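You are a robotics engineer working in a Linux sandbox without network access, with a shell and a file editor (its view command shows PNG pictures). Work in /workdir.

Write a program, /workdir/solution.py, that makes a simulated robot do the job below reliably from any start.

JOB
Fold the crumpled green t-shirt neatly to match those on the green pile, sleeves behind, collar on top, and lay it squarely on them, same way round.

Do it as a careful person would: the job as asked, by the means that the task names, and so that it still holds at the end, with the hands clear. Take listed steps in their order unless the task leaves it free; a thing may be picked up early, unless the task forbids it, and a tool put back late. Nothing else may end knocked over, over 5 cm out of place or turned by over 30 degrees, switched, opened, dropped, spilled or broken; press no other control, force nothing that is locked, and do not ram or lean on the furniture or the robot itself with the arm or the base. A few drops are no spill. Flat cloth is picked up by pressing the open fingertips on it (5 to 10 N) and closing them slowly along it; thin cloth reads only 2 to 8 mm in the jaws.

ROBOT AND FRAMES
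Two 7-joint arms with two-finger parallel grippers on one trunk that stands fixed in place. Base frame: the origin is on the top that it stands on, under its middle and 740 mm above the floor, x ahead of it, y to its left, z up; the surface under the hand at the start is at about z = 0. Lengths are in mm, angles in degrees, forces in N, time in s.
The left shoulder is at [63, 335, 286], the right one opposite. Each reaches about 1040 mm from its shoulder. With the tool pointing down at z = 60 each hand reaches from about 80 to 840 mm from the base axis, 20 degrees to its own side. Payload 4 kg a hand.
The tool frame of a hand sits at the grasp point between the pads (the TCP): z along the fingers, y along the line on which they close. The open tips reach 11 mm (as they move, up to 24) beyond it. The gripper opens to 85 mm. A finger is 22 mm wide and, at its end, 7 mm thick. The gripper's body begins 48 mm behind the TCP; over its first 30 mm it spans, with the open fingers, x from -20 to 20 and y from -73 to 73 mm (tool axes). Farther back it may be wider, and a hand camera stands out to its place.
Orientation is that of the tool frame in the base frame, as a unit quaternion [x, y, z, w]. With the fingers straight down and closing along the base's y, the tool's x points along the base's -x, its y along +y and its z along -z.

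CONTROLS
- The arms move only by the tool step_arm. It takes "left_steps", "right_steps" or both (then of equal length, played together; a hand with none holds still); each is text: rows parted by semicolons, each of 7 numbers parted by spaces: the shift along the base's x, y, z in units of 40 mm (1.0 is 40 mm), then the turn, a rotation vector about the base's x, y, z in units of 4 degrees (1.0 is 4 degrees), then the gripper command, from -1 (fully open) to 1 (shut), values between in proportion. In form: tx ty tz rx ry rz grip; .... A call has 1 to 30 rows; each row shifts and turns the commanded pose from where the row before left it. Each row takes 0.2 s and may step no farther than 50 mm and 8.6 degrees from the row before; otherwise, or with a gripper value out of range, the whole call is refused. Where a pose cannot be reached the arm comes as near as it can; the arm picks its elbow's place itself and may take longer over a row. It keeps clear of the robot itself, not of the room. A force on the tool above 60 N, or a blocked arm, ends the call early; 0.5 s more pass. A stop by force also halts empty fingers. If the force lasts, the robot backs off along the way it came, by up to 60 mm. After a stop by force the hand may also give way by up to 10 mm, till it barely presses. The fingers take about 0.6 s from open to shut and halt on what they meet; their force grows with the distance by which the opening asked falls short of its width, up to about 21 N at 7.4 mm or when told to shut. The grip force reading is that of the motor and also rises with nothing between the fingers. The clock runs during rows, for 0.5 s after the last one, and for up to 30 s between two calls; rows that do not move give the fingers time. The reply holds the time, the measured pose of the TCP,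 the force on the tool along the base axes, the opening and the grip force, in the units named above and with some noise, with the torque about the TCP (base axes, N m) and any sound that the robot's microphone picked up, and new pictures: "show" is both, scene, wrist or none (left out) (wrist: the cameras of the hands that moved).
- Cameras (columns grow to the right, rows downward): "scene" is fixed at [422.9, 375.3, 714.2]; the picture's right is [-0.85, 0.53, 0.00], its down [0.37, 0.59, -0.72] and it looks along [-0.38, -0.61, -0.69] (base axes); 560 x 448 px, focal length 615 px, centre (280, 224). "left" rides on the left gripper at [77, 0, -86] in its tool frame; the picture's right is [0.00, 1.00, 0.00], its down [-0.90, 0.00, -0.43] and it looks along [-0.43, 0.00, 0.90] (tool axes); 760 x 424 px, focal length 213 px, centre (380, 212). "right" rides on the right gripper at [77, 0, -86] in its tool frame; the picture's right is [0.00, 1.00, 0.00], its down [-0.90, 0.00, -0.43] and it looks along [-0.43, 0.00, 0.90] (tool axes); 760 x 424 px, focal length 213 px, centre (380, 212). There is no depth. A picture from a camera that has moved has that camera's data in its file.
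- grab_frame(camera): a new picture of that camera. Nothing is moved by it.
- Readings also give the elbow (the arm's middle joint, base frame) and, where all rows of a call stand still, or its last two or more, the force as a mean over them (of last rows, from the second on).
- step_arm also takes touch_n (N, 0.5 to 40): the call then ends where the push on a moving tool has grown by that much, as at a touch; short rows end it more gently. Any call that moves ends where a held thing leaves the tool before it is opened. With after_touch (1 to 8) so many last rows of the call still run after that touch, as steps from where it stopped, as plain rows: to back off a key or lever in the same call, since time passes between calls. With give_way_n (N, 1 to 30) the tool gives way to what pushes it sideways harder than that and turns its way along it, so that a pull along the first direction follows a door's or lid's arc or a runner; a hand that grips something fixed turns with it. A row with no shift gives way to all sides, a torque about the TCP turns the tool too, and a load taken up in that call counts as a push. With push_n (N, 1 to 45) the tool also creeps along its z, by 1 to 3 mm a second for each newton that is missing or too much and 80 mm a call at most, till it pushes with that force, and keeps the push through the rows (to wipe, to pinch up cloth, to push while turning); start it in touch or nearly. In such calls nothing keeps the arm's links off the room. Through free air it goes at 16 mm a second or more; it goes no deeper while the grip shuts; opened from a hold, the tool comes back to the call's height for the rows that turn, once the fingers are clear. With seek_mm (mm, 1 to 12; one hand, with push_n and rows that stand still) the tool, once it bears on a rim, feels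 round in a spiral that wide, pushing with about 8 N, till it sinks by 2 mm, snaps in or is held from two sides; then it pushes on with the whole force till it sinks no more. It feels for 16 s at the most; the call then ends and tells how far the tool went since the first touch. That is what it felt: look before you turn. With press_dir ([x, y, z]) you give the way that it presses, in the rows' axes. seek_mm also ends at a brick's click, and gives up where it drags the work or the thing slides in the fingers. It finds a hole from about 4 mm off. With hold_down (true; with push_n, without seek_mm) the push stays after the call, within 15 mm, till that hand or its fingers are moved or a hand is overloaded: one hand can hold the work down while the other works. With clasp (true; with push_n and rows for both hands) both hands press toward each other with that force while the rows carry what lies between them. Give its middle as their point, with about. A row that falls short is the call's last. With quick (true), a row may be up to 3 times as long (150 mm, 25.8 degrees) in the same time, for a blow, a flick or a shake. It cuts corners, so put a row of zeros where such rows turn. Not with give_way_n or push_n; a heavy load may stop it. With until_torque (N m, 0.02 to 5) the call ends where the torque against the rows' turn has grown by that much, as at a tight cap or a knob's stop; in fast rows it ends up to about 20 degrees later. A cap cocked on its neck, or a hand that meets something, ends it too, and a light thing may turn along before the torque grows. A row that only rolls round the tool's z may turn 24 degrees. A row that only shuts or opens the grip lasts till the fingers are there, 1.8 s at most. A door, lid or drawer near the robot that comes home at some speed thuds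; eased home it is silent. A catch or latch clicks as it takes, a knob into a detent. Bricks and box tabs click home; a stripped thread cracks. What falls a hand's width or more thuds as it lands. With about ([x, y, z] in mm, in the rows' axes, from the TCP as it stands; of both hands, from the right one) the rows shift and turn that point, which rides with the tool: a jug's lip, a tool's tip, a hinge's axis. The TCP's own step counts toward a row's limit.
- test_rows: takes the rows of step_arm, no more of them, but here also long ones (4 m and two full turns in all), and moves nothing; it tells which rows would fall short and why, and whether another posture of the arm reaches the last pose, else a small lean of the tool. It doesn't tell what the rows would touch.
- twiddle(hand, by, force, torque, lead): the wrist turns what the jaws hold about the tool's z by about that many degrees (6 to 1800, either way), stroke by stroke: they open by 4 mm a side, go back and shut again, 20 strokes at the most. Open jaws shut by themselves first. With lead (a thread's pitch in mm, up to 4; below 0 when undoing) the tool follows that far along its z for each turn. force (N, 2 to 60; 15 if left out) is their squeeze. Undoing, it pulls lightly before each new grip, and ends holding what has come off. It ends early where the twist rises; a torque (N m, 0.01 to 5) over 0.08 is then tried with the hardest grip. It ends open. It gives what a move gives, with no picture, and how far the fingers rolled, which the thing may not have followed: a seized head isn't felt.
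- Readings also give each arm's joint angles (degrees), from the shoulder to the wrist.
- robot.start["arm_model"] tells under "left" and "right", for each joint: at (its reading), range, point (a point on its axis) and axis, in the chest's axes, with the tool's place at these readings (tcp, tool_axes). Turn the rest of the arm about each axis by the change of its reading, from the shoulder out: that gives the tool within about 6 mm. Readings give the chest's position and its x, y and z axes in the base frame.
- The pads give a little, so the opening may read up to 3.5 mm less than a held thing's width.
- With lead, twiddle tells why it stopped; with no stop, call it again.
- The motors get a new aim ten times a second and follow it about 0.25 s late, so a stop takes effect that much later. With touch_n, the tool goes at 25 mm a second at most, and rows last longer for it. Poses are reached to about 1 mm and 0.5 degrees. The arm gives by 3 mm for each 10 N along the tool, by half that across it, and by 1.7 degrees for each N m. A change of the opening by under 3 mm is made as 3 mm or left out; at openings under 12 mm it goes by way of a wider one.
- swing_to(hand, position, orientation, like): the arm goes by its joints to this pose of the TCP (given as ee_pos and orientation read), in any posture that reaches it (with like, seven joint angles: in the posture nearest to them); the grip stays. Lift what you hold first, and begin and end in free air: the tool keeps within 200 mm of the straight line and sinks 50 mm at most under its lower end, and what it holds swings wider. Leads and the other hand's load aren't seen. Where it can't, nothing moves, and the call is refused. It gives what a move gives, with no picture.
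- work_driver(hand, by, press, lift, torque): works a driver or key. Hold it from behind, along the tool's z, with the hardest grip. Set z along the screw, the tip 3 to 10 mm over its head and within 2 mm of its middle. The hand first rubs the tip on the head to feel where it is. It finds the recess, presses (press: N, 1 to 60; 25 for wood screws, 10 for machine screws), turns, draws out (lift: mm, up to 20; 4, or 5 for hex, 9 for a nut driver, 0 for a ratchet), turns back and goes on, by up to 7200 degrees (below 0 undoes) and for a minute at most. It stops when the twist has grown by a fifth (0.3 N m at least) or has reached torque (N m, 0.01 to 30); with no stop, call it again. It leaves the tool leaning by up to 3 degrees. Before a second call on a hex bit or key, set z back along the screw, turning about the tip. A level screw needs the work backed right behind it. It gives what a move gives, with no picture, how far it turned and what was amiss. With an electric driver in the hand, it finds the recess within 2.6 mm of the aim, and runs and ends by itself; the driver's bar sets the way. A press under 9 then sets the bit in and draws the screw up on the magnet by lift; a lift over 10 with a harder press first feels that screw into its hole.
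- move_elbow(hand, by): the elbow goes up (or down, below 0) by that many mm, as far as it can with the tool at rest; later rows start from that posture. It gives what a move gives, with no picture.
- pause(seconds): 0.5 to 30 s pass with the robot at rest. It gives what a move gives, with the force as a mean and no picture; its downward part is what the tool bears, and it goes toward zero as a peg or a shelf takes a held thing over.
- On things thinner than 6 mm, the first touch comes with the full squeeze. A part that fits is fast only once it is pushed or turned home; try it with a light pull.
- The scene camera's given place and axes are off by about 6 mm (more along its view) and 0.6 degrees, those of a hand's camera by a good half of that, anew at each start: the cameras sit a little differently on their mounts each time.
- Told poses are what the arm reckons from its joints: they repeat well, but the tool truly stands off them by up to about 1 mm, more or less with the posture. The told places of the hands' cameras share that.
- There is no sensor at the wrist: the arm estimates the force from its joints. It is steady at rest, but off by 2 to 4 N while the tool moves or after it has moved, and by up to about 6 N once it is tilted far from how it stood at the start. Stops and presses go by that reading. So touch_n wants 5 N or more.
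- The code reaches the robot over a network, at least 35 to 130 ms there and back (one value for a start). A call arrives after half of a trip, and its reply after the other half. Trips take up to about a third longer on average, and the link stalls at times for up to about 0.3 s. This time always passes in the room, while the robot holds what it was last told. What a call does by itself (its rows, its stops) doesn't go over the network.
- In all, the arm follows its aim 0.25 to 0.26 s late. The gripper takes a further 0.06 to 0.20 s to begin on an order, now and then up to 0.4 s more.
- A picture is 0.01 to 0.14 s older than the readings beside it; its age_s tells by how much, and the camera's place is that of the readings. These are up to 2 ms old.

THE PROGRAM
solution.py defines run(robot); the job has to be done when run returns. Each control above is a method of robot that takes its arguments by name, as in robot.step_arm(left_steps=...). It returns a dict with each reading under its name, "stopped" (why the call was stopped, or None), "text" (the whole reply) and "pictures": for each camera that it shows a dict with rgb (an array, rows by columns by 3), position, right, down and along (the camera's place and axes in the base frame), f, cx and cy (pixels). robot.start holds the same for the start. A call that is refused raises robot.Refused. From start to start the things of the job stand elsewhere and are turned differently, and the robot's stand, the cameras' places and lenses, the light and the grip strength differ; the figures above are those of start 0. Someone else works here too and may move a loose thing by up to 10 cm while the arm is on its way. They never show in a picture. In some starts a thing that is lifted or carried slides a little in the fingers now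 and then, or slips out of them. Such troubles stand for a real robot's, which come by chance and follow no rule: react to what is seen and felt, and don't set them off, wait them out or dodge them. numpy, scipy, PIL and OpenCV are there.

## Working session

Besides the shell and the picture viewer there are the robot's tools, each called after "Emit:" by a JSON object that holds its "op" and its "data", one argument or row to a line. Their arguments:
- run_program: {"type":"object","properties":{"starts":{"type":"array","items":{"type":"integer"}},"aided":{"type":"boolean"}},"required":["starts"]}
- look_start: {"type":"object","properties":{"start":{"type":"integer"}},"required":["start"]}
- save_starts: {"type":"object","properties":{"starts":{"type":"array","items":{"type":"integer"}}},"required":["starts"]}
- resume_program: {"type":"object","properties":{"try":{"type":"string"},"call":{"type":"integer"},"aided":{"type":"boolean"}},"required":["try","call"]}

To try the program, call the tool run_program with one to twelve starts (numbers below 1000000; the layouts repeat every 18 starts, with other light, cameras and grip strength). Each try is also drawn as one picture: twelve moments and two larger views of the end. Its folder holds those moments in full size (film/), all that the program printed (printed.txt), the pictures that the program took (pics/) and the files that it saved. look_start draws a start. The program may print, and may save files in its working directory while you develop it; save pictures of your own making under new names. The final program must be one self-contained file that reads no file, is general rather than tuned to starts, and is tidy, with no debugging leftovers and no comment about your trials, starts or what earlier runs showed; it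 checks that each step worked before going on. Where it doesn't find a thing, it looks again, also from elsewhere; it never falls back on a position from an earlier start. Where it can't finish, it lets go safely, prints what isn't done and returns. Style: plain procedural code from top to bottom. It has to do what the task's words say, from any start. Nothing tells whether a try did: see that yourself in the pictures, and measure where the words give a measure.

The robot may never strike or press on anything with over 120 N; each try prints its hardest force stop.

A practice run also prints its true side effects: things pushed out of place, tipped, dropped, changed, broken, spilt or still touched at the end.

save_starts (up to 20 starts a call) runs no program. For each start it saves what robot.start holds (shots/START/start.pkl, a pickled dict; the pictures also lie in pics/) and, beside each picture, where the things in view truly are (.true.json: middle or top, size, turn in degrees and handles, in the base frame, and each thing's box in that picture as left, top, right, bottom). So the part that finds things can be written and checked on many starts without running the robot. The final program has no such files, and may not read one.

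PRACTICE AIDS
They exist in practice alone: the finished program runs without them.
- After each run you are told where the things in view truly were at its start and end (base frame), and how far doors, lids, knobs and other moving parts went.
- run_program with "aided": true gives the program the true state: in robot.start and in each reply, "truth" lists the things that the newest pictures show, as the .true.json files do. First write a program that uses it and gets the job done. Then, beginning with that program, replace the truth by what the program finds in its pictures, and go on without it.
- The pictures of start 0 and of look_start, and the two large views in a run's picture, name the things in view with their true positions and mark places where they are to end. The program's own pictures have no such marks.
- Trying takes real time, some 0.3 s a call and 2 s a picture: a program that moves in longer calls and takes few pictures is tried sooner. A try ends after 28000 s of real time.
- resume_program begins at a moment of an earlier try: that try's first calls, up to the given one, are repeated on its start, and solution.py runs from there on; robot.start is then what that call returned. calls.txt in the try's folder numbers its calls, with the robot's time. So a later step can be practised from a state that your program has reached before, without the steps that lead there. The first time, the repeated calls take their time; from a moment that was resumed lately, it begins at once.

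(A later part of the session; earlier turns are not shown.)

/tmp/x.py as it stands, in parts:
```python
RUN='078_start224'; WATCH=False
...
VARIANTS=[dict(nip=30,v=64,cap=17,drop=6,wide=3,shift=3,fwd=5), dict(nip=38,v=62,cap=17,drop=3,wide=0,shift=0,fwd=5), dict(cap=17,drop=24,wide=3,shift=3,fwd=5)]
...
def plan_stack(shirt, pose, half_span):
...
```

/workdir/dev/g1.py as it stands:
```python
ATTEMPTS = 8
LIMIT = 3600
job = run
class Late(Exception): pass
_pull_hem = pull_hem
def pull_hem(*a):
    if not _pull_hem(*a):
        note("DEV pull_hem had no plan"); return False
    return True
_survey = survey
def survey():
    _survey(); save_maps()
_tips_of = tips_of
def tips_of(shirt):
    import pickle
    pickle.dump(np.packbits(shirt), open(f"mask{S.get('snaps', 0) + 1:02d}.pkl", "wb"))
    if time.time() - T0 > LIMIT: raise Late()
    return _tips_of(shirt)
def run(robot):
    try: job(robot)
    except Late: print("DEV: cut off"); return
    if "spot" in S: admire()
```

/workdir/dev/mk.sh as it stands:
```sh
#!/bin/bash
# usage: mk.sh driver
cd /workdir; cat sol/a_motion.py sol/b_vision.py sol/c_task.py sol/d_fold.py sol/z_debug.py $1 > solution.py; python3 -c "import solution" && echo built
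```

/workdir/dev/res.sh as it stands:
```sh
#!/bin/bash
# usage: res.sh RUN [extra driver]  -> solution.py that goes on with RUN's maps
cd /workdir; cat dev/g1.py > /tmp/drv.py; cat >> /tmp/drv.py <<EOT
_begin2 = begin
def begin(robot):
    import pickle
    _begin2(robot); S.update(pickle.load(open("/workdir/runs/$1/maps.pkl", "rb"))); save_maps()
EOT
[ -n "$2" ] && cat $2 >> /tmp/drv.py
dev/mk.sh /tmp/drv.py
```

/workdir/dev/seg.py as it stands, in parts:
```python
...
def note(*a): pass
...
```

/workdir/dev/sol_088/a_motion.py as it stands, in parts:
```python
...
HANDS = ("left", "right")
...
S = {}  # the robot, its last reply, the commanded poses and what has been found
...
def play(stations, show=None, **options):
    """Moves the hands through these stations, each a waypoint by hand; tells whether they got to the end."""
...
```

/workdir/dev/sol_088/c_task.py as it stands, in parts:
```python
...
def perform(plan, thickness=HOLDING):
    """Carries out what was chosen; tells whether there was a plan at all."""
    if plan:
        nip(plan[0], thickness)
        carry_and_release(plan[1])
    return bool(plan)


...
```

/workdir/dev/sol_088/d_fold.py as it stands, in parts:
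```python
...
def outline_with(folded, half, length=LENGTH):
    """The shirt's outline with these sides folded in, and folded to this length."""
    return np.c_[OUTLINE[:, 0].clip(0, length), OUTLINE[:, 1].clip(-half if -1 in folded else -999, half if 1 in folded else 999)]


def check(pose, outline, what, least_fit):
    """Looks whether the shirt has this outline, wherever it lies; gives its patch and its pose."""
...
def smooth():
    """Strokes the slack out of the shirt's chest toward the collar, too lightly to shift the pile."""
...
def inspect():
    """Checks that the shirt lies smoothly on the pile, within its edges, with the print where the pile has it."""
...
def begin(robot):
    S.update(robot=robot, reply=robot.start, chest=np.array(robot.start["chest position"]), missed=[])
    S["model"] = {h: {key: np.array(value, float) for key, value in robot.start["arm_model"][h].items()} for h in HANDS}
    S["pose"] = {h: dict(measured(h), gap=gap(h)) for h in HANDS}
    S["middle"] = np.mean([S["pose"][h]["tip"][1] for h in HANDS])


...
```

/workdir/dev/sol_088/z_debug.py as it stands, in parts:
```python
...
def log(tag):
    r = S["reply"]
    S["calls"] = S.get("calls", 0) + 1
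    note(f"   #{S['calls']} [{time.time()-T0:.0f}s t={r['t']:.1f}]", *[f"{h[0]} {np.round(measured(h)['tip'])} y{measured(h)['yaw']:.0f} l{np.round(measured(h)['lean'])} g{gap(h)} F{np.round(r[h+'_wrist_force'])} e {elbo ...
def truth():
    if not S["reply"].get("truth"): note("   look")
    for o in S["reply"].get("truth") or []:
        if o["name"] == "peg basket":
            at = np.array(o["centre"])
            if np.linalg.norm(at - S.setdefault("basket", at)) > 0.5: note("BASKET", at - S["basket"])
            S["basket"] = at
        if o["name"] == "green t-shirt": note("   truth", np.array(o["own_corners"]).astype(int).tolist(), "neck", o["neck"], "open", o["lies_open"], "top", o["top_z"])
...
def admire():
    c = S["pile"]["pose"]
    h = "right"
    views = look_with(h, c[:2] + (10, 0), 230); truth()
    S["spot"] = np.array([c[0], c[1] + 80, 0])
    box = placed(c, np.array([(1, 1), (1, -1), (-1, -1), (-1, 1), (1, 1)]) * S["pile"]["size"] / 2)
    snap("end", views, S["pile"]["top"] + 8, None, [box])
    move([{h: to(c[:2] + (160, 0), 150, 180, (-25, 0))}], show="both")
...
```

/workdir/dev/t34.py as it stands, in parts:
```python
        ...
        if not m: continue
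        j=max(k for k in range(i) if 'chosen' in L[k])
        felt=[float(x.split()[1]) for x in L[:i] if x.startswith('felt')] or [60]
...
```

```bash
cd /workdir; sed -i "s/        j=max(k for k in range(i) if 'chosen' in L\[k\])/        j=max([k for k in range(i) if 'chosen' in L[k]],default=-1)\n        if j<0: continue/" dev/t34.py; python3 dev/t34.py 069 078 088 073 077 08[2-7]
```

```text
17 078_start216 L 0 open [58.8, 64.5] grip [6.0, 7.5] len [202.0, 202.0] span 136->136 lean [-10., 0.]->[-28., 10.] shift [-19.2  -8.1]
20 069_start207 L 9 open [80.4, 85.2] grip [10.4, 8.8] len [205.0, 206.0, 213.0] span 134->135 lean [-9., 1.]->[-10., 10.] shift [ 4.4 -0.6]
21 077_start206 L 8 open [64.0, 67.2] grip [8.4, 8.4] len [204.0] span 132->135 lean [-30., 10.]->[-52., -0.] shift [-15.7  -5.6]
22 088_start253 L 1 open [55.9, 58.8] grip [5.5, 5.2] len [200.0, 201.0] span 137->136 lean [-10., 0.]->[-21., 10.] shift [ 3.4 -9.4]
22 078_start233 L17 open [57.6, 74.0] grip [6.0, 8.4] len [206.0, 207.0] span 136->137 lean [-10., 0.]->[-32., 10.] shift [-11.6  -9.8]
22 078_start250 L16 open [68.1, 85.1] grip [8.1, 9.2] len [208.0, 205.0, 211.0] span 135->138 lean [-11., 10.]->[-48., -0.] shift [-11.1  -4.3]
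22 088_start262 L10 open [81.2, 85.1] grip [7.6, 7.6] len [205.0, 204.0, 211.0] span 132->135 lean [-11., 0.]->[-10., 10.] shift [-3.6  0.9]
23 069_start201 L 3 open [65.9, 72.0] grip [6.4, 7.6] len [200.0, 202.0, 206.0] span 136->136 lean [-10., -0.]->[-10., 10.] shift [ 7.  -6.8]
23 069_start211 L13 open [53.7, 59.7] grip [6.0, 6.3] len [200.0, 200.0] span 135->134 lean [-10., 0.]->[-26., 11.] shift [11.2 -7.6]
24 069_start203 L 5 open [63.1, 64.0] grip [7.1, 8.0] len [206.0, 205.0] span 137->137 lean [-10., 10.]->[-22., 0.] shift [ 0.2 -0.5]
24 088_start265 L13 open [67.1, 71.3] grip [8.4, 7.3] len [208.0, 207.0] span 137->137 lean [-11., 10.]->[-28., 0.] shift [-5.7 -7.4]
24 085_start224 L 8 open [64.4, 55.1] grip [6.9, 7.6] len [201.0] span 130->134 lean [-30., 10.]->[-49., -1.] shift [11.2 -2.6]
24 086_start224 L 8 open [66.0, 55.4] grip [4.0, 7.3] len [201.0] span 130->129 lean [-38., 10.]->[-50., -1.] shift [18.6 -2.1]
24 069_start200 L 2 open [60.8, 73.1] grip [5.6, 8.1] len [207.0, 206.0] span 136->135 lean [-10., 10.]->[-23., -1.] shift [17.1  2. ]
25 073_start206 L 8 open [65.9, 67.2] grip [8.1, 8.4] len [204.0] span 128->127 lean [-33., 10.]->[-50., -0.] shift [-7.5 -5.6]
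26 069_start210 L12 open [85.3, 82.3] grip [8.0, 8.8] len [204.0, 205.0, 211.0] span 134->135 lean [-0., 10.]->[-10., 11.] shift [ -6.5 -14.1]
26 087_start224 L 8 open [61.7, 55.1] grip [6.9, 6.9] len [201.0] span 135->137 lean [-9., 10.]->[-48., -1.] shift [10.8 -7.9]
26 069_start208 L10 open [59.1, 62.7] grip [7.2, 8.1] len [200.0, 201.0] span 137->136 lean [0., 10.]->[-10., 11.] shift [ 2.8 -5.7]
27 078_start241 L 7 open [85.2, 81.2] grip [9.6, 8.0] len [203.0, 204.0, 212.0] span 135->139 lean [-11., 10.]->[-50., 0.] shift [-15.3  -4.7]
27 069_start206 L 8 open [58.1, 65.1] grip [8.1, 7.3] len [196.0, 196.0, 202.0] span 138->138 lean [-10., 10.]->[-57., -1.] shift [-14.7 -16.2]
27 078_start220 L 4 open [69.9, 75.2] grip [6.9, 7.6] len [202.0, 200.0, 207.0] span 135->139 lean [-10., 10.]->[-51., 0.] shift [-1.1 -0.6]
28 078_start231 L15 open [68.8, 82.5] grip [8.4, 9.9] len [205.0, 204.0, 207.0] span 132->135 lean [-9., 1.]->[-28., 11.] shift [-27.4   0.7]
28 069_start209 L11 open [68.1, 73.3] grip [7.0, 8.1] len [208.0, 206.0] span 135->136 lean [-10., 10.]->[-21., 1.] shift [ 2.9 -1.6]
28 088_start266 L14 open [73.2, 85.2] grip [8.1, 8.4] len [212.0, 212.0] span 136->135 lean [-11., 9.]->[-22., -0.] shift [-7.  -4.7]
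29 078_start222 L 6 open [64.0, 77.1] grip [7.7, 7.7] len [207.0, 208.0] span 136->136 lean [-10., -0.]->[-32., 10.] shift [ -9.4 -13.9]
29 088_start259 L 7 open [68.6, 73.3] grip [7.3, 9.2] len [201.0, 202.0, 205.0] span 131->135 lean [-30., 0.]->[-52., 0.] shift [-6.7  2. ]
29 069_start204 L 6 open [61.5, 73.3] grip [5.6, 8.3] len [204.0, 206.0] span 135->137 lean [-10., 0.]->[-32., 10.] shift [-8.6 -7.1]
30 088_start268 L16 open [85.2, 85.2] grip [8.4, 9.6] len [204.0, 203.0, 218.0] span 134->138 lean [-22., 1.]->[-46., -1.] shift [-5.7 -4. ]
30 078_start242 L 8 open [63.1, 68.0] grip [6.8, 7.6] len [197.0, 196.0, 204.0] span 138->141 lean [-10., 10.]->[-51., -1.] shift [4.2 4.3]
30 088_start277 L 7 open [69.9, 71.3] grip [4.9, 7.3] len [202.0, 200.0, 205.0] span 133->136 lean [-30., -0.]->[-51., -0.] shift [-14.  -10.5]
30 088_start278 L 8 open [71.1, 70.0] grip [7.6, 7.6] len [203.0, 205.0, 207.0] span 133->136 lean [-31., -1.]->[-51., -1.] shift [-20.1  -4.8]
30 078_start223 L 7 open [71.1, 71.1] grip [6.4, 6.7] len [201.0, 203.0, 206.0] span 139->144 lean [-10., 10.]->[-51., 1.] shift [1.9 5.2]
30 088_start286 L16 open [64.4, 74.4] grip [6.0, 8.4] len [201.0, 199.0, 204.0] span 132->136 lean [-25., -0.]->[-47., -0.] shift [-8.  -4.7]
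31 088_start260 L 8 open [65.6, 67.2] grip [6.4, 7.7] len [198.0, 199.0, 202.0] span 130->132 lean [-30., -0.]->[-52., -0.] shift [-9.3  1.5]
32 078_start238 L 4 open [72.0, 85.2] grip [7.6, 8.0] len [204.0, 205.0, 209.0] span 135->140 lean [-10., 10.]->[-51., 0.] shift [ 3.3 -2.1]
32 078_start224 L 8 open [60.1, 54.5] grip [5.3, 6.9] len [197.0, 196.0, 200.0] span 138->144 lean [-10., 10.]->[-51., -0.] shift [-5. -5.]
33 088_start274 L 4 open [85.1, 75.2] grip [9.6, 7.9] len [199.0, 202.0, 212.0] span 131->137 lean [-30., -1.]->[-50., -0.] shift [ 9.3 -6.7]
33 078_start232 L16 open [57.5, 72.1] grip [6.5, 6.5] len [201.0, 201.0, 205.0] span 137->140 lean [-11., 10.]->[-49., -0.] shift [ 0.5 -6.4]
35 088_start260 L 8 open [69.1, 70.1] grip [6.4, 6.7] len [198.0, 198.0, 205.0] span 131->134 lean [-30., 0.]->[-51., 0.] shift [-5.6 -3.5]
35 069_start202 L 4 open [85.3, 81.2] grip [7.6, 8.0] len [204.0, 204.0, 211.0] span 137->135 lean [-10., 10.]->[-56., 0.] shift [ -5.2 -15.5]
38 069_start205 L 7 open [57.4, 60.4] grip [6.5, 6.8] len [197.0, 196.0, 201.0] span 137->135 lean [-9., 10.]->[-58., 0.] shift [-3.5 -8.6]
```

```bash
cd /workdir; cat > dev/x_v2.py <<'EOF'
import os
def claim():
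    for i in range(100):
        try:
            os.mkdir(f"/workdir/cache/claim/{i}"); return i
        except FileExistsError: pass
ERR = dict(zip(HANDS, np.array([float(x) for x in __import__("re").search(r'mount errors \d+ \[(.*?)\]', open("/workdir/runs/" + RUN + "/log.txt").read()).group(1).split()]).reshape(2, 6)))
V = dict(pause=False, rnip=0, wide=0, lift=0, yaw=0, ryaw=0, back=0)
_car = carry_and_release
def carry_and_release(stations):
    if not V["pause"]: return _car(stations)
    for a, b in ((0, 4), (4, -11), (-11, -8), (-8, -4)):
        play(stations[a:b])
    play(stations[-4:]); truth()
_holds = holds
def holds(h, *a, **k):
    return [p for p in _holds(h, *a, **k) if h == "left" or abs(np.linalg.norm(p["wanted"]) - V["rnip"]) < 1]
_route = stack_route
def stack_route(*a):
    st = _route(*a)
    for n, s in enumerate(st[4:]):
        if n < 7:
            s["right"]["xy"] = s["right"]["xy"] - (0, V["wide"])
            s["left"]["yaw"] += V["yaw"]; s["right"]["yaw"] += V["ryaw"]
    return st
def run(robot):
    V.update(VARIANTS[claim()]); note("VARIANT", V); print("lies on the pile", V)
    begin(robot); S["mount errors"] = ERR; S["pile height"] = 60.0
    length, half = S["pile"]["size"] * (1, 0.5)
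    try:
        shirt, pose = check(np.array([float(x) for x in __import__("re").findall(r"CHECK the folded shirt \[(.*?)\]", open("/workdir/runs/" + RUN + "/log.txt").read())[WHICH].split()]), outline_with((1, -1), half, length + 8), "the folded shirt", 0.85)
        perform(plan_stack(shirt, pose, 68), 4.5); smooth(); inspect()
    except Trouble as e: note("TROUBLE", e)
    admire()
EOF
cat > dev/xv2.sh <<'EOF'
#!/bin/bash
cd /workdir; rm -rf cache/claim; mkdir -p cache/claim; (echo "RUN='$RUN'; WHICH=${WHICH:--1}; VARIANTS=$1"; cat dev/x_v2.py $2) > /tmp/x.py; dev/res.sh $RUN /tmp/x.py
EOF
chmod +x dev/xv2.sh; RUN=078_start224 dev/xv2.sh "[dict()]"
```

```text
built
```

Emit:
{"op": "resume_program", "data": {
  "try": "078_start224",
  "call": 125,
  "aided": true
}}

```text
start 224: the program ran to its end; ended at 399 s after 15 calls; force stops 0; side effects: none; picture: runs/089_start224/film.png
truly, at the start (base frame, mm): green t-shirt middle [268.0, -318.0, 22.0], its own corners (two of the hem, then the upper outer ends) [[200.0, -342.0, 17.0], [213.0, -313.0, 2.0], [262.0, -346.0, 1.0], [253.0, -203.0, 1.0]], the middle of its top edge [306.0, -315.0, 4.0], 23% lying open; folded green t-shirt middle [284.0, -632.0, 51.0], turned -90.0 degrees; folded purple t-shirt middle [554.0, -496.0, 30.0], turned -89.0 degrees; folded green t-shirt middle [279.0, -631.0, 30.0], turned -89.0 degrees; peg basket middle [575.0, 60.0, 25.0], turned -90.0 degrees; folded purple t-shirt middle [560.0, -502.0, 10.0], turned -91.0 degrees; folded green t-shirt middle [285.0, -637.0, 10.0], turned -91.0 degrees
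truly, at the end (base frame, mm): green t-shirt middle [278.0, -634.0, 75.0], its own corners (two of the hem, then the upper outer ends) [[371.0, -609.0, 77.0], [369.0, -694.0, 79.0], [299.0, -607.0, 82.0], [293.0, -679.0, 71.0]], the middle of its top edge [362.0, -624.0, 80.0], 26% lying open; folded green t-shirt middle [284.0, -632.0, 51.0], turned -90.0 degrees; folded purple t-shirt middle [554.0, -496.0, 30.0], turned -89.0 degrees; folded green t-shirt middle [279.0, -631.0, 30.0], turned -89.0 degrees; folded purple t-shirt middle [560.0, -502.0, 10.0], turned -91.0 degrees; folded green t-shirt middle [285.0, -637.0, 10.0], turned -91.0 degrees; guest tray middle [305.0, 280.0, 13.0], turned -90.0 degrees; guest soap middle [315.0, 492.0, 26.0], turned -94.0 degrees; guest soap middle [225.0, 460.0, 26.0], turned -99.0 degrees; guest soap middle [225.0, 524.0, 26.0], turned -89.0 degrees; guest soap middle [315.0, 556.0, 26.0], turned -84.0 degrees; guest soap middle [225.0, 588.0, 26.0], turned -79.0 degrees
lies on the pile {'pause': False, 'rnip': 0, 'wide': 0, 'lift': 0, 'yaw': 0, 'ryaw': 0, 'back': 0}
```

```bash
cd /workdir; python3 dev/t34.py 089
```

```text
27 089_start224 L 8 open [66.0, 56.1] grip [5.9, 5.6] len [201.0] span 132->135 lean [-30., -0.]->[-51., -1.] shift [ 7.2 -7.5]
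```

```bash
cd /workdir; grep -n "CHECK the folded" -B4 -A4 runs/088_start260/log.txt | sed -n 10,22p | cut -c1-150; grep -n "CHECK the folded" -B3 runs/078_start224/log.txt | tail -4| cut -c1-120; sed -n 122,128p runs/078_start224/calls.txt | cut -c1-120; sed -n 108,122p runs/088_start260/calls.txt | cut -c1-120
```

```text
--
144-   #91 [1182s t=291.1] l [ 505. -159.   11.] y269 l[ -3. -10.] g4.5 F[-2.  1.  2.] e -48 j 51 60 19 63 -31 58 -114 | r [ 501. -284.    9.] y88 l[-
145-   #92 [1201s t=293.5] l [ 522. -160.   96.] y269 l[-1. -4.] g29.6 F[-3.  0.  0.] e -48 j 53 58 24 48 -25 75 -123 | r [ 520. -284.   93.] y89 l[-1
146-   #93 [1205s t=297.2] l [398. -62. 403.] y180 l[ 0. -1.] g85.1 F[-1.  1. -1.] e -12 j 53 30 10 44 -6 105 -46 | r [ 399. -360.  400.] y180 l[-0. -
147-   look
148:CHECK the folded shirt [ 324.5 -220.3   -1.4] 0.97 0.956 50:-87/90 110:-87/89 180:-83/85 u 0/205
149-   chosen 96 -14 26 [(269, array([  4.6, -30.1])), (269, array([ 5.2, -0.1]))]
150-   #94 [1231s t=312.4] l [ 359. -155.  102.] y269 l[  5. -30.] g69.1 F[-3.  0. -2.] e 3 j 50 33 1 110 -58 19 -85 | r [ 355. -286.  100.] y269 l[ 5
151-   #95 [1235s t=314.1] l [ 358. -155.   35.] y269 l[  5. -30.] g69.1 F[-0. -1.  0.] e 81 j 34 44 -22 112 -71 2 -65 | r [ 355. -286.   32.] y269 l[
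152-   #96 [1250s t=316.2] l [ 358. -155.    5.] y269 l[  5. -30.] g69.1 F[-1.  2.  2.] e 137 j 26 52 -35 112 -65 -10 -65 | r [ 356. -286.   -4.] y269
--
384-   #244 [2914s t=814.1] l [440. 331. 301.] y180 l[0. 0.] g84.8 F[-1. -2.  1.] e -19 j 18 10 22 93 -4 78 4 | r [ 282. -632.  179.] y180 l[ 0. -0.] 
385-felt 60.368039918889615 59
173-   #109 [1294s t=346.9] l [ 521. -160.   96.] y270 l[-1. -4.] g30.4 F[ 0. -1. -2.] e -59 j 55 59 29 49 -29 76 -122 |
174-   #110 [1298s t=349.9] l [400. -60. 404.] y179 l[ 1. -1.] g85.1 F[ 1.  0. -1.] e -20 j 55 30 15 45 -8 105 -44 | r [
175-   look
176:CHECK the folded shirt [ 329.3 -229.8    2.4] 0.97 0.962 50:-88/86 110:-89/87 180:-86/86 u 3/203
122 342.6 s step_arm
123 344.7 s step_arm
124 346.9 s step_arm
125 349.9 s step_arm
126 359.9 s test_rows
127 362.9 s step_arm
128 364.0 s step_arm
108 314.1 s step_arm
109 316.2 s step_arm
110 318.7 s step_arm
111 326.1 s step_arm
112 331.2 s step_arm
113 334.1 s step_arm
114 339.7 s step_arm
115 343.5 s step_arm
116 346.0 s step_arm
117 347.1 s step_arm
118 349.4 s step_arm
119 352.7 s swing_to
120 355.7 s step_arm
121 358.1 s swing_to
122 359.6 s step_arm
```

```bash
cd /workdir; sed -n 104,107p runs/088_start260/calls.txt; RUN=088_start260 WHICH=1 dev/xv2.sh "[dict(pause=True,rnip=10),dict(pause=True,rnip=10,wide=7)]"
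```

```text
104 293.5 s step_arm
105 297.2 s step_arm
106 309.4 s test_rows
107 312.4 s step_arm
built
```

Emit:
{"op": "resume_program", "data": {
  "try": "088_start260",
  "call": 105,
  "aided": true
}}

```text
start 260: the program ran to its end; ended at 349 s after 18 calls; force stops 0; side effects: none; picture: runs/090_start260/film.png
truly, at the start (base frame, mm): green t-shirt middle [268.0, -318.0, 22.0], its own corners (two of the hem, then the upper outer ends) [[200.0, -342.0, 17.0], [213.0, -313.0, 2.0], [262.0, -346.0, 1.0], [253.0, -203.0, 1.0]], the middle of its top edge [306.0, -315.0, 4.0], 23% lying open; folded purple t-shirt middle [554.0, -496.0, 30.0], turned -89.0 degrees; folded green t-shirt middle [284.0, -632.0, 51.0], turned -90.0 degrees; folded purple t-shirt middle [560.0, -502.0, 10.0], turned -91.0 degrees; folded green t-shirt middle [279.0, -631.0, 30.0], turned -89.0 degrees; folded green t-shirt middle [285.0, -637.0, 10.0], turned -91.0 degrees; peg basket middle [575.0, 60.0, 25.0], turned -90.0 degrees
truly, at the end (base frame, mm): green t-shirt middle [292.0, -639.0, 76.0], its own corners (two of the hem, then the upper outer ends) [[376.0, -611.0, 70.0], [375.0, -667.0, 76.0], [312.0, -606.0, 80.0], [303.0, -671.0, 74.0]], the middle of its top edge [375.0, -648.0, 83.0], 25% lying open; folded green t-shirt middle [284.0, -632.0, 51.0], turned -90.0 degrees; folded purple t-shirt middle [554.0, -496.0, 30.0], turned -89.0 degrees; folded green t-shirt middle [279.0, -631.0, 30.0], turned -89.0 degrees; folded green t-shirt middle [285.0, -637.0, 10.0], turned -91.0 degrees; folded purple t-shirt middle [560.0, -502.0, 10.0], turned -91.0 degrees; guest tray middle [305.0, 280.0, 13.0], turned -90.0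 degrees; guest soap middle [315.0, 492.0, 26.0], turned -94.0 degrees; guest soap middle [225.0, 460.0, 26.0], turned -99.0 degrees; guest soap middle [225.0, 524.0, 26.0], turned -89.0 degrees; guest soap middle [315.0, 556.0, 26.0], turned -84.0 degrees; guest soap middle [225.0, 588.0, 26.0], turned -79.0 degrees
lies on the pile {'pause': True, 'rnip': 10, 'wide': 0, 'lift': 0, 'yaw': 0, 'ryaw': 0, 'back': 0}
```

Emit:
{"op": "resume_program", "data": {
  "try": "088_start260",
  "call": 105,
  "aided": true
}}

```text
start 260: the program ran to its end; ended at 349 s after 18 calls; force stops 0; side effects: none; picture: runs/091_start260/film.png
truly, at the start (base frame, mm): green t-shirt middle [268.0, -318.0, 22.0], its own corners (two of the hem, then the upper outer ends) [[200.0, -342.0, 17.0], [213.0, -313.0, 2.0], [262.0, -346.0, 1.0], [253.0, -203.0, 1.0]], the middle of its top edge [306.0, -315.0, 4.0], 23% lying open; folded purple t-shirt middle [554.0, -496.0, 30.0], turned -89.0 degrees; folded green t-shirt middle [284.0, -632.0, 51.0], turned -90.0 degrees; folded purple t-shirt middle [560.0, -502.0, 10.0], turned -91.0 degrees; folded green t-shirt middle [279.0, -631.0, 30.0], turned -89.0 degrees; folded green t-shirt middle [285.0, -637.0, 10.0], turned -91.0 degrees; peg basket middle [575.0, 60.0, 25.0], turned -90.0 degrees
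truly, at the end (base frame, mm): green t-shirt middle [289.0, -639.0, 75.0], its own corners (two of the hem, then the upper outer ends) [[378.0, -601.0, 68.0], [384.0, -665.0, 78.0], [309.0, -605.0, 77.0], [305.0, -672.0, 74.0]], the middle of its top edge [373.0, -641.0, 77.0], 26% lying open; folded green t-shirt middle [284.0, -632.0, 51.0], turned -90.0 degrees; folded purple t-shirt middle [554.0, -496.0, 30.0], turned -89.0 degrees; folded green t-shirt middle [279.0, -631.0, 30.0], turned -89.0 degrees; folded green t-shirt middle [285.0, -637.0, 10.0], turned -91.0 degrees; folded purple t-shirt middle [560.0, -502.0, 10.0], turned -91.0 degrees; guest tray middle [305.0, 280.0, 13.0], turned -90.0 degrees; guest soap middle [315.0, 492.0, 26.0], turned -94.0 degrees; guest soap middle [225.0, 460.0, 26.0], turned -99.0 degrees; guest soap middle [225.0, 524.0, 26.0], turned -89.0 degrees; guest soap middle [315.0, 556.0, 26.0], turned -84.0 degrees; guest soap middle [225.0, 588.0, 26.0], turned -79.0 degrees
lies on the pile {'pause': True, 'rnip': 10, 'wide': 7, 'lift': 0, 'yaw': 0, 'ryaw': 0, 'back': 0}
```

```bash
cd /workdir; grep VARIANT runs/09[01]*/log.txt; python3 dev/t34.py 090 091; python3 dev/ends.py 089 090 091
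```

```text
runs/090_start260/log.txt:VARIANT {'pause': True, 'rnip': 10, 'wide': 0, 'lift': 0, 'yaw': 0, 'ryaw': 0, 'back': 0}
runs/091_start260/log.txt:VARIANT {'pause': True, 'rnip': 10, 'wide': 7, 'lift': 0, 'yaw': 0, 'ryaw': 0, 'back': 0}
31 091_start260 L 8 open [67.2, 70.1] grip [6.7, 7.2] len [204.0] span 133->136 lean [-30., 10.]->[-51., -0.] shift [-5.7  2.3]
33 090_start260 L 8 open [68.0, 70.1] grip [7.2, 7.2] len [204.0] span 133->135 lean [-30., 10.]->[-51., -0.] shift [-9.8  1.8]
```

View /workdir/v/a.png

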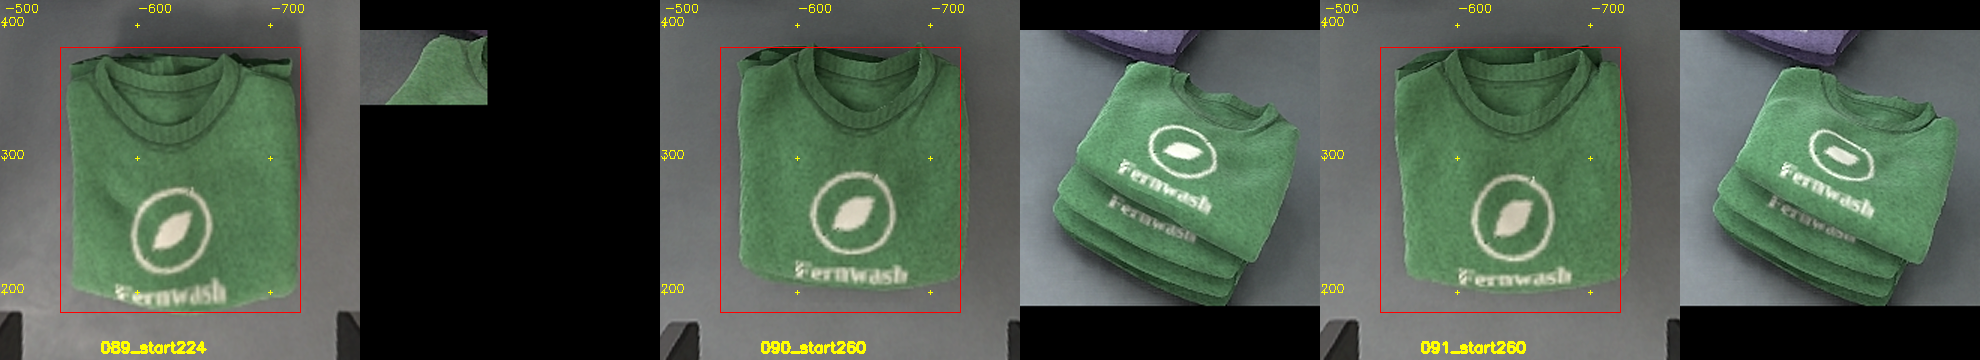

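```bash
cd /workdir; grep truth runs/090*/log.txt runs/091*/log.txt runs/089*/log.txt runs/085*/log.txt runs/077*/log.txt | cut -c6-200; for r in runs/06[678]*; do [ -f $r/log.txt ] && grep -B1 -E "CHECK the (last|folded)|INSPECT" $r/log.txt | grep -oE "top [0-9.]+|INSPECT [0-9]+" | tr '\n' ' ' | sed "s#^#${r:5} #"; echo; done | grep top
```

```text
090_start260/log.txt:   truth [[356, -188, 7], [350, -263, 19], [416, -185, 16], [409, -253, 11]] neck [335.0, -226.0, 2.0] open 0.3 top 41.0
090_start260/log.txt:   truth [[370, -607, 80], [366, -674, 91], [306, -606, 84], [299, -670, 74]] neck [362.0, -651.0, 87.0] open 0.24 top 118.0
090_start260/log.txt:   truth [[376, -611, 70], [375, -667, 76], [312, -606, 80], [303, -671, 74]] neck [375.0, -648.0, 83.0] open 0.25 top 97.0
091_start260/log.txt:   truth [[356, -188, 7], [350, -263, 19], [416, -185, 16], [409, -253, 11]] neck [335.0, -226.0, 2.0] open 0.3 top 41.0
091_start260/log.txt:   truth [[374, -601, 78], [377, -664, 82], [305, -605, 78], [301, -671, 74]] neck [363.0, -640.0, 77.0] open 0.26 top 103.0
091_start260/log.txt:   truth [[378, -601, 68], [384, -665, 78], [309, -605, 77], [305, -672, 74]] neck [373.0, -641.0, 77.0] open 0.26 top 98.0
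089_start224/log.txt:   truth [[357, -201, 5], [364, -297, 15], [420, -197, 9], [424, -271, 11]] neck [345.0, -224.0, 2.0] open 0.29 top 36.0
089_start224/log.txt:   truth [[371, -609, 77], [369, -694, 79], [299, -607, 82], [293, -679, 71]] neck [362.0, -624.0, 80.0] open 0.26 top 97.0
085_start224/log.txt:   truth [[357, -201, 5], [364, -297, 15], [420, -197, 9], [424, -271, 11]] neck [345.0, -224.0, 2.0] open 0.29 top 36.0
085_start224/log.txt:   truth [[356, -601, 88], [364, -690, 81], [291, -610, 81], [284, -681, 71]] neck [351.0, -625.0, 86.0] open 0.27 top 109.0
085_start224/log.txt:   truth [[362, -603, 83], [365, -695, 76], [291, -610, 80], [284, -682, 71]] neck [355.0, -630.0, 86.0] open 0.27 top 95.0
077_start206/log.txt:   truth [[373, -186, 7], [362, -238, 12], [416, -171, 11], [403, -234, 12]] neck [342.0, -209.0, 3.0] open 0.29 top 40.0
077_start206/log.txt:   truth [[374, -611, 77], [370, -671, 75], [313, -602, 79], [326, -661, 73]] neck [372.0, -639.0, 79.0] open 0.26 top 96.0
077_start206/log.txt:   truth [[377, -612, 71], [373, -670, 72], [318, -601, 77], [328, -661, 72]] neck [380.0, -641.0, 70.0] open 0.26 top 91.0
066_start110 top 41.0 INSPECT 76 
066_start111 top 36.0 INSPECT 77 
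066_start113 top 36.0 INSPECT 83 
066_start115 top 33.0 top 35.0 top 37.0 top 37.0 top 36.0 top 34.0 INSPECT 83 
066_start120 top 38.0 INSPECT 84 
066_start123 top 37.0 INSPECT 93 
066_start124 top 40.0 top 36.0 INSPECT 88 
```

```bash
cd /workdir; grep -E "^SPREAD|flat|pull_hem|^spot" runs/088_start259/log.txt | sed -n 5,42p | cut -c1-170; echo; grep -E "flat\?|^spot" runs/088_start277/log.txt runs/088_start26[58]/log.txt | cut -c10-170
```

```text
SPREAD ['open'] [  83.  -217.6   -0.7] skirt 1.0 [  83.  -217.6   -0.7] yoke 0.56 [ 432.1 -325.6  143.2] area 83884 [2.0, 2.6]
   flat? 0.6901281236409862 [-97.   -2.3] 220.59344896155994 [  84.5 -224.6   -0.3] [ 180. -220.    0.]
pull_hem {'left': array([ 469.3, -109.8]), 'right': array([ 465.2, -337.4])} True
SPREAD ['hem'] [ 177.9 -218.6    0.1] skirt 1.0 [ 177.9 -218.6    0.1] yoke 0.76 [ 185.1 -222.   361.9] area 112100 [1.7, 1.7]
   flat? 0.9345148189171953 [-2.1  2.4] 219.67965265105113 [ 177.8 -219.2   -0.2] [ 180. -220.    0.]
SPREAD ['sleeves'] [ 130.6 -219.9   -0.6] skirt 0.98 [  98.9 -223.2    1.5] yoke 0.85 [ 130.6 -219.9   -0.6] area 105100 [2.6, 2.3]
   flat? 0.8778856816425283 [-81.2   7.1] 225.68723371070405 [ 121.9 -216.9    0.2] [ 180. -220.    0.]
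pull_hem {'left': array([481.1, -95.1]), 'right': array([ 487.5, -327.8])} False
SPREAD ['hem'] [ 170.2 -222.7   -0.2] skirt 1.0 [ 175.5 -221.8    0.7] yoke 1.0 [ 170.2 -222.7   -0.2] area 117020 [1.7, 1.7]
   flat? 0.962461661554874 [-4.5  2.7] 218.67030501108866 [ 172.8 -222.9    0.6] [ 180. -220.    0.]
SPREAD ['sleeves'] [  97.1 -225.1  361.2] skirt 1.0 [  97.1 -225.1  361.2] yoke 0.81 [ 134.1 -216.7   -2.7] area 102416 [4.0, 2.6]
   flat? 0.8398305932570781 [-83.    2.7] 219.49965048749047 [  98.7 -221.9  361.2] [ 180. -220.    0.]
pull_hem {'left': array([479.2, -95.5]), 'right': array([ 485.5, -327.5])} True
SPREAD ['hem'] [ 171.8 -222.6   -0.6] skirt 1.0 [ 178.4 -218.6   -0.7] yoke 1.0 [ 171.8 -222.6   -0.6] area 118060 [1.7, 1.7]
   flat? 0.9651934434932643 [-1.6 -3.3] 217.82860017585296 [ 174.3 -223.2   -0. ] [ 180. -220.    0.]
SPREAD ['sleeves'] [ 122.5 -216.6   -0.1] skirt 1.0 [  95.1 -218.4   -0.2] yoke 0.93 [ 122.5 -216.6   -0.1] area 105976 [3.3, 2.3]
   flat? 0.8787878787878788 [-84.9   0.4] 221.241614603366 [  98.6 -217.3    0.5] [ 180. -220.    0.]
pull_hem {'left': array([479.1, -98.5]), 'right': array([ 479., -332.])} False
SPREAD ['hem'] [ 168.5 -226.7    0.8] skirt 1.0 [ 175.9 -227.5    1. ] yoke 1.0 [ 168.5 -226.7    0.8] area 118824 [2.0, 2.0]
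   flat? 0.9618552949349919 [-4.1 -0.5] 217.7604827867517 [ 171.3 -226.9    0.9] [ 180. -220.    0.]
SPREAD ['open'] None skirt 0.63 [ 585.8 -204.4  179.9] yoke 0.69 [ 363.8 -105.6  217.5] area 64968 [3.3, 2.3]
SPREAD ['open'] None skirt 0.66 [ 544.7 -173.7  190.8] yoke 0.49 [373.7 -69.4 257.6] area 42748 [2.0, 2.3]
spot [ 188. -276.    8.] 38
SPREAD ['drag'] None skirt 0.63 [ 73.  -34.8 340.4] yoke 0.56 [ 278.3 -174.9  349. ] area 50272 [3.3]
SPREAD ['drag'] None skirt 0.68 [ 628.3 -191.4  156.2] yoke 0.49 [ 149.7 -277.1   81.6] area 40580 [2.0]
SPREAD ['open'] None skirt 0.64 [109.3 -96.4 316.7] yoke 0.6 [ 423.3 -169.7  214.4] area 69116 [2.3, 1.7]
SPREAD ['open'] None skirt 0.91 [  83.4 -350.    23.5] yoke 0.46 [ 210.1 -210.8  341.2] area 71100 [3.3, 2.3]
SPREAD [] None skirt 0.89 [  84.  -352.    23.9] yoke 0.44 [ 375.7 -117.3  234.6] area 70964 []
SPREAD ['open'] None skirt 0.65 [ 594.7 -233.   188.2] yoke 0.76 [ 394.4 -351.   147.8] area 65536 [2.0, 2.3]
SPREAD ['open'] [  75.4 -275.2    5.7] skirt 1.0 [  75.4 -275.2    5.7] yoke 0.59 [ 443.7 -330.9  155. ] area 78192 [2.0, 2.6]
   flat? 0.6386776087536696 [-111.7    0.9] 203.19373806743803 [  76.5 -271.3    5.6] [ 188. -276.    8.]
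pull_hem {'left': array([ 447.2, -114.7]), 'right': array([ 471.3, -346.2])} True
SPREAD ['hem'] [ 232.7 -294.8    5.1] skirt 1.0 [ 232.7 -294.8    5.1] yoke 0.84 [ 238.7 -318.4    9. ] area 109612 [2.0, 1.7]
   flat? 0.9171987364742255 [ 41.1 -44.3] 205.26747246014386 [ 236.5 -313.6    7.6] [ 188. -276.    8.]
SPREAD ['sleeves'] [ 112.3 -276.3    6.8] skirt 1.0 [ 112.3 -276.3    6.8] yoke 0.54 [ 437.3 -135.2  226.9] area 91264 [2.3, 2.3]
   flat? 0.754946931395855 [-75.1   1.9] 209.23244137592263 [ 114.4 -280.     7. ] [ 188. -276.    8.]
pull_hem {'left': array([ 479.2, -112.8]), 'right': array([ 507.4, -344.3])} True
SPREAD ['hem'] [ 184.8 -287.4    8.5] skirt 1.0 [ 184.8 -277.7    7.8] yoke 0.85 [ 184.8 -287.4    8.5] area 113160 [2.3, 1.7]

start277/log.txt:spot [ 204. -212.    0.] 29
start277/log.txt:   flat? 0.635202154563668 [-108.4   -3.4] 209.72220868250483 [  96.6 -203.7   -2.9] [ 204. -212.    0.]
start277/log.txt:   flat? 0.9500032892572857 [24.7  1.4] 212.72336179967778 [ 224.5 -208.9   -0. ] [ 204. -212.    0.]
start277/log.txt:   flat? 0.8700532788258553 [-72.8  -2. ] 215.36752506405318 [ 135.  -206.1   -1. ] [ 204. -212.    0.]
start277/log.txt:   flat? 0.9517356781941072 [20.9 -4.4] 221.89439159722806 [ 221.3 -209.3   -1. ] [ 204. -212.    0.]
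start277/log.txt:   flat? 0.889723386420788 [-72.3  -1.2] 218.96656430151222 [ 134.  -210.3   -0.4] [ 204. -212.    0.]
start277/log.txt:   flat? 0.9461411609498681 [27.5 16.7] 222.18682200834394 [ 231.9 -184.5   -2.8] [ 204. -212.    0.]
start277/log.txt:   flat? 0.9389702692782542 [-64.2   0.8] 228.16830899109758 [ 141.3 -209.6  359.7] [ 204. -212.    0.]
start277/log.txt:   flat? 0.9628858483706788 [-2.1 -5.6] 227.07548306662218 [ 197.9 -212.3   -0.8] [ 204. -212.    0.]
start265/log.txt:spot [252. -12.   0.] 18
start265/log.txt:   flat? 0.6734248598570038 [-99.6  16.7] 199.2258878887406 [158.2 -21.4   3.7] [252. -12.   0.]
start265/log.txt:   flat? 0.679523257738785 [-98.2  -0.7] 223.96924743798903 [155.4  -7.8  -0.9] [252. -12.   0.]
start265/log.txt:   flat? 0.9363374816004282 [ 37.7 -28.8] 223.51663083048456 [290.1 -43.3   0.2] [252. -12.   0.]
start265/log.txt:   flat? 0.8803046059914791 [-72.9  -1.3] 217.80615618201475 [183.4  -8.  359.2] [252. -12.   0.]
start265/log.txt:   flat? 0.8993609689183312 [13.1 41. ] 212.6008642863711 [283.5  13.7  -2.1] [252. -12.   0.]
start265/log.txt:   flat? 0.819028299690732 [-79.7  -0.6] 223.13337399794247 [174.6 -15.4   0.6] [252. -12.   0.]
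start265/log.txt:   flat? 0.8250158138296102 [-80.2  -0.9] 221.88599839857446 [174.5  -8.8  -0.8] [252. -12.   0.]
start265/log.txt:   flat? 0.9642421243608774 [ 0.2 -5.9] 223.6481652888389 [249.4 -18.5   0.1] [252. -12.   0.]
start268/log.txt:spot [ 244. -156.    0.] 19
start268/log.txt:   flat? 0.695497431420609 [-99.8 -10.9] 187.04897311252634 [ 144.7 -163.9   -0.1] [ 244. -156.    0.]
start268/log.txt:   flat? 0.8560207659115426 [-1.6 -5. ] 182.66927202100257 [ 242.8 -163.4    0.5] [ 244. -156.    0.]
start268/log.txt:   flat? 0.8410347485172402 [-72.4  10.5] 203.31581446087054 [ 174.7 -173.5    3.6] [ 244. -156.    0.]
start268/log.txt:   flat? 0.913607128500603 [-3.3  0.5] 207.6507236921329 [ 240.9 -160.8    0.1] [ 244. -156.    0.]
start268/log.txt:   flat? 0.8616728249916022 [-84.1  -3.9] 210.83250462179194 [ 169.5 -159.8    1.2] [ 244. -156.    0.]
start268/log.txt:   flat? 0.9491311845072291 [ 44.6 -27.7] 211.78535863794434 [ 287.5 -197.4    1.8] [ 244. -156.    0.]
start268/log.txt:   flat? 0.9037270200582661 [-74.6  -3.5] 219.66382787857415 [ 174.5 -153.    -0.8] [ 244. -156.    0.]
start268/log.txt:   flat? 0.9536555470898068 [-1.2 -3.3] 217.7422523805087 [ 240.  -162.7    0.3] [ 244. -156.    0.]
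```

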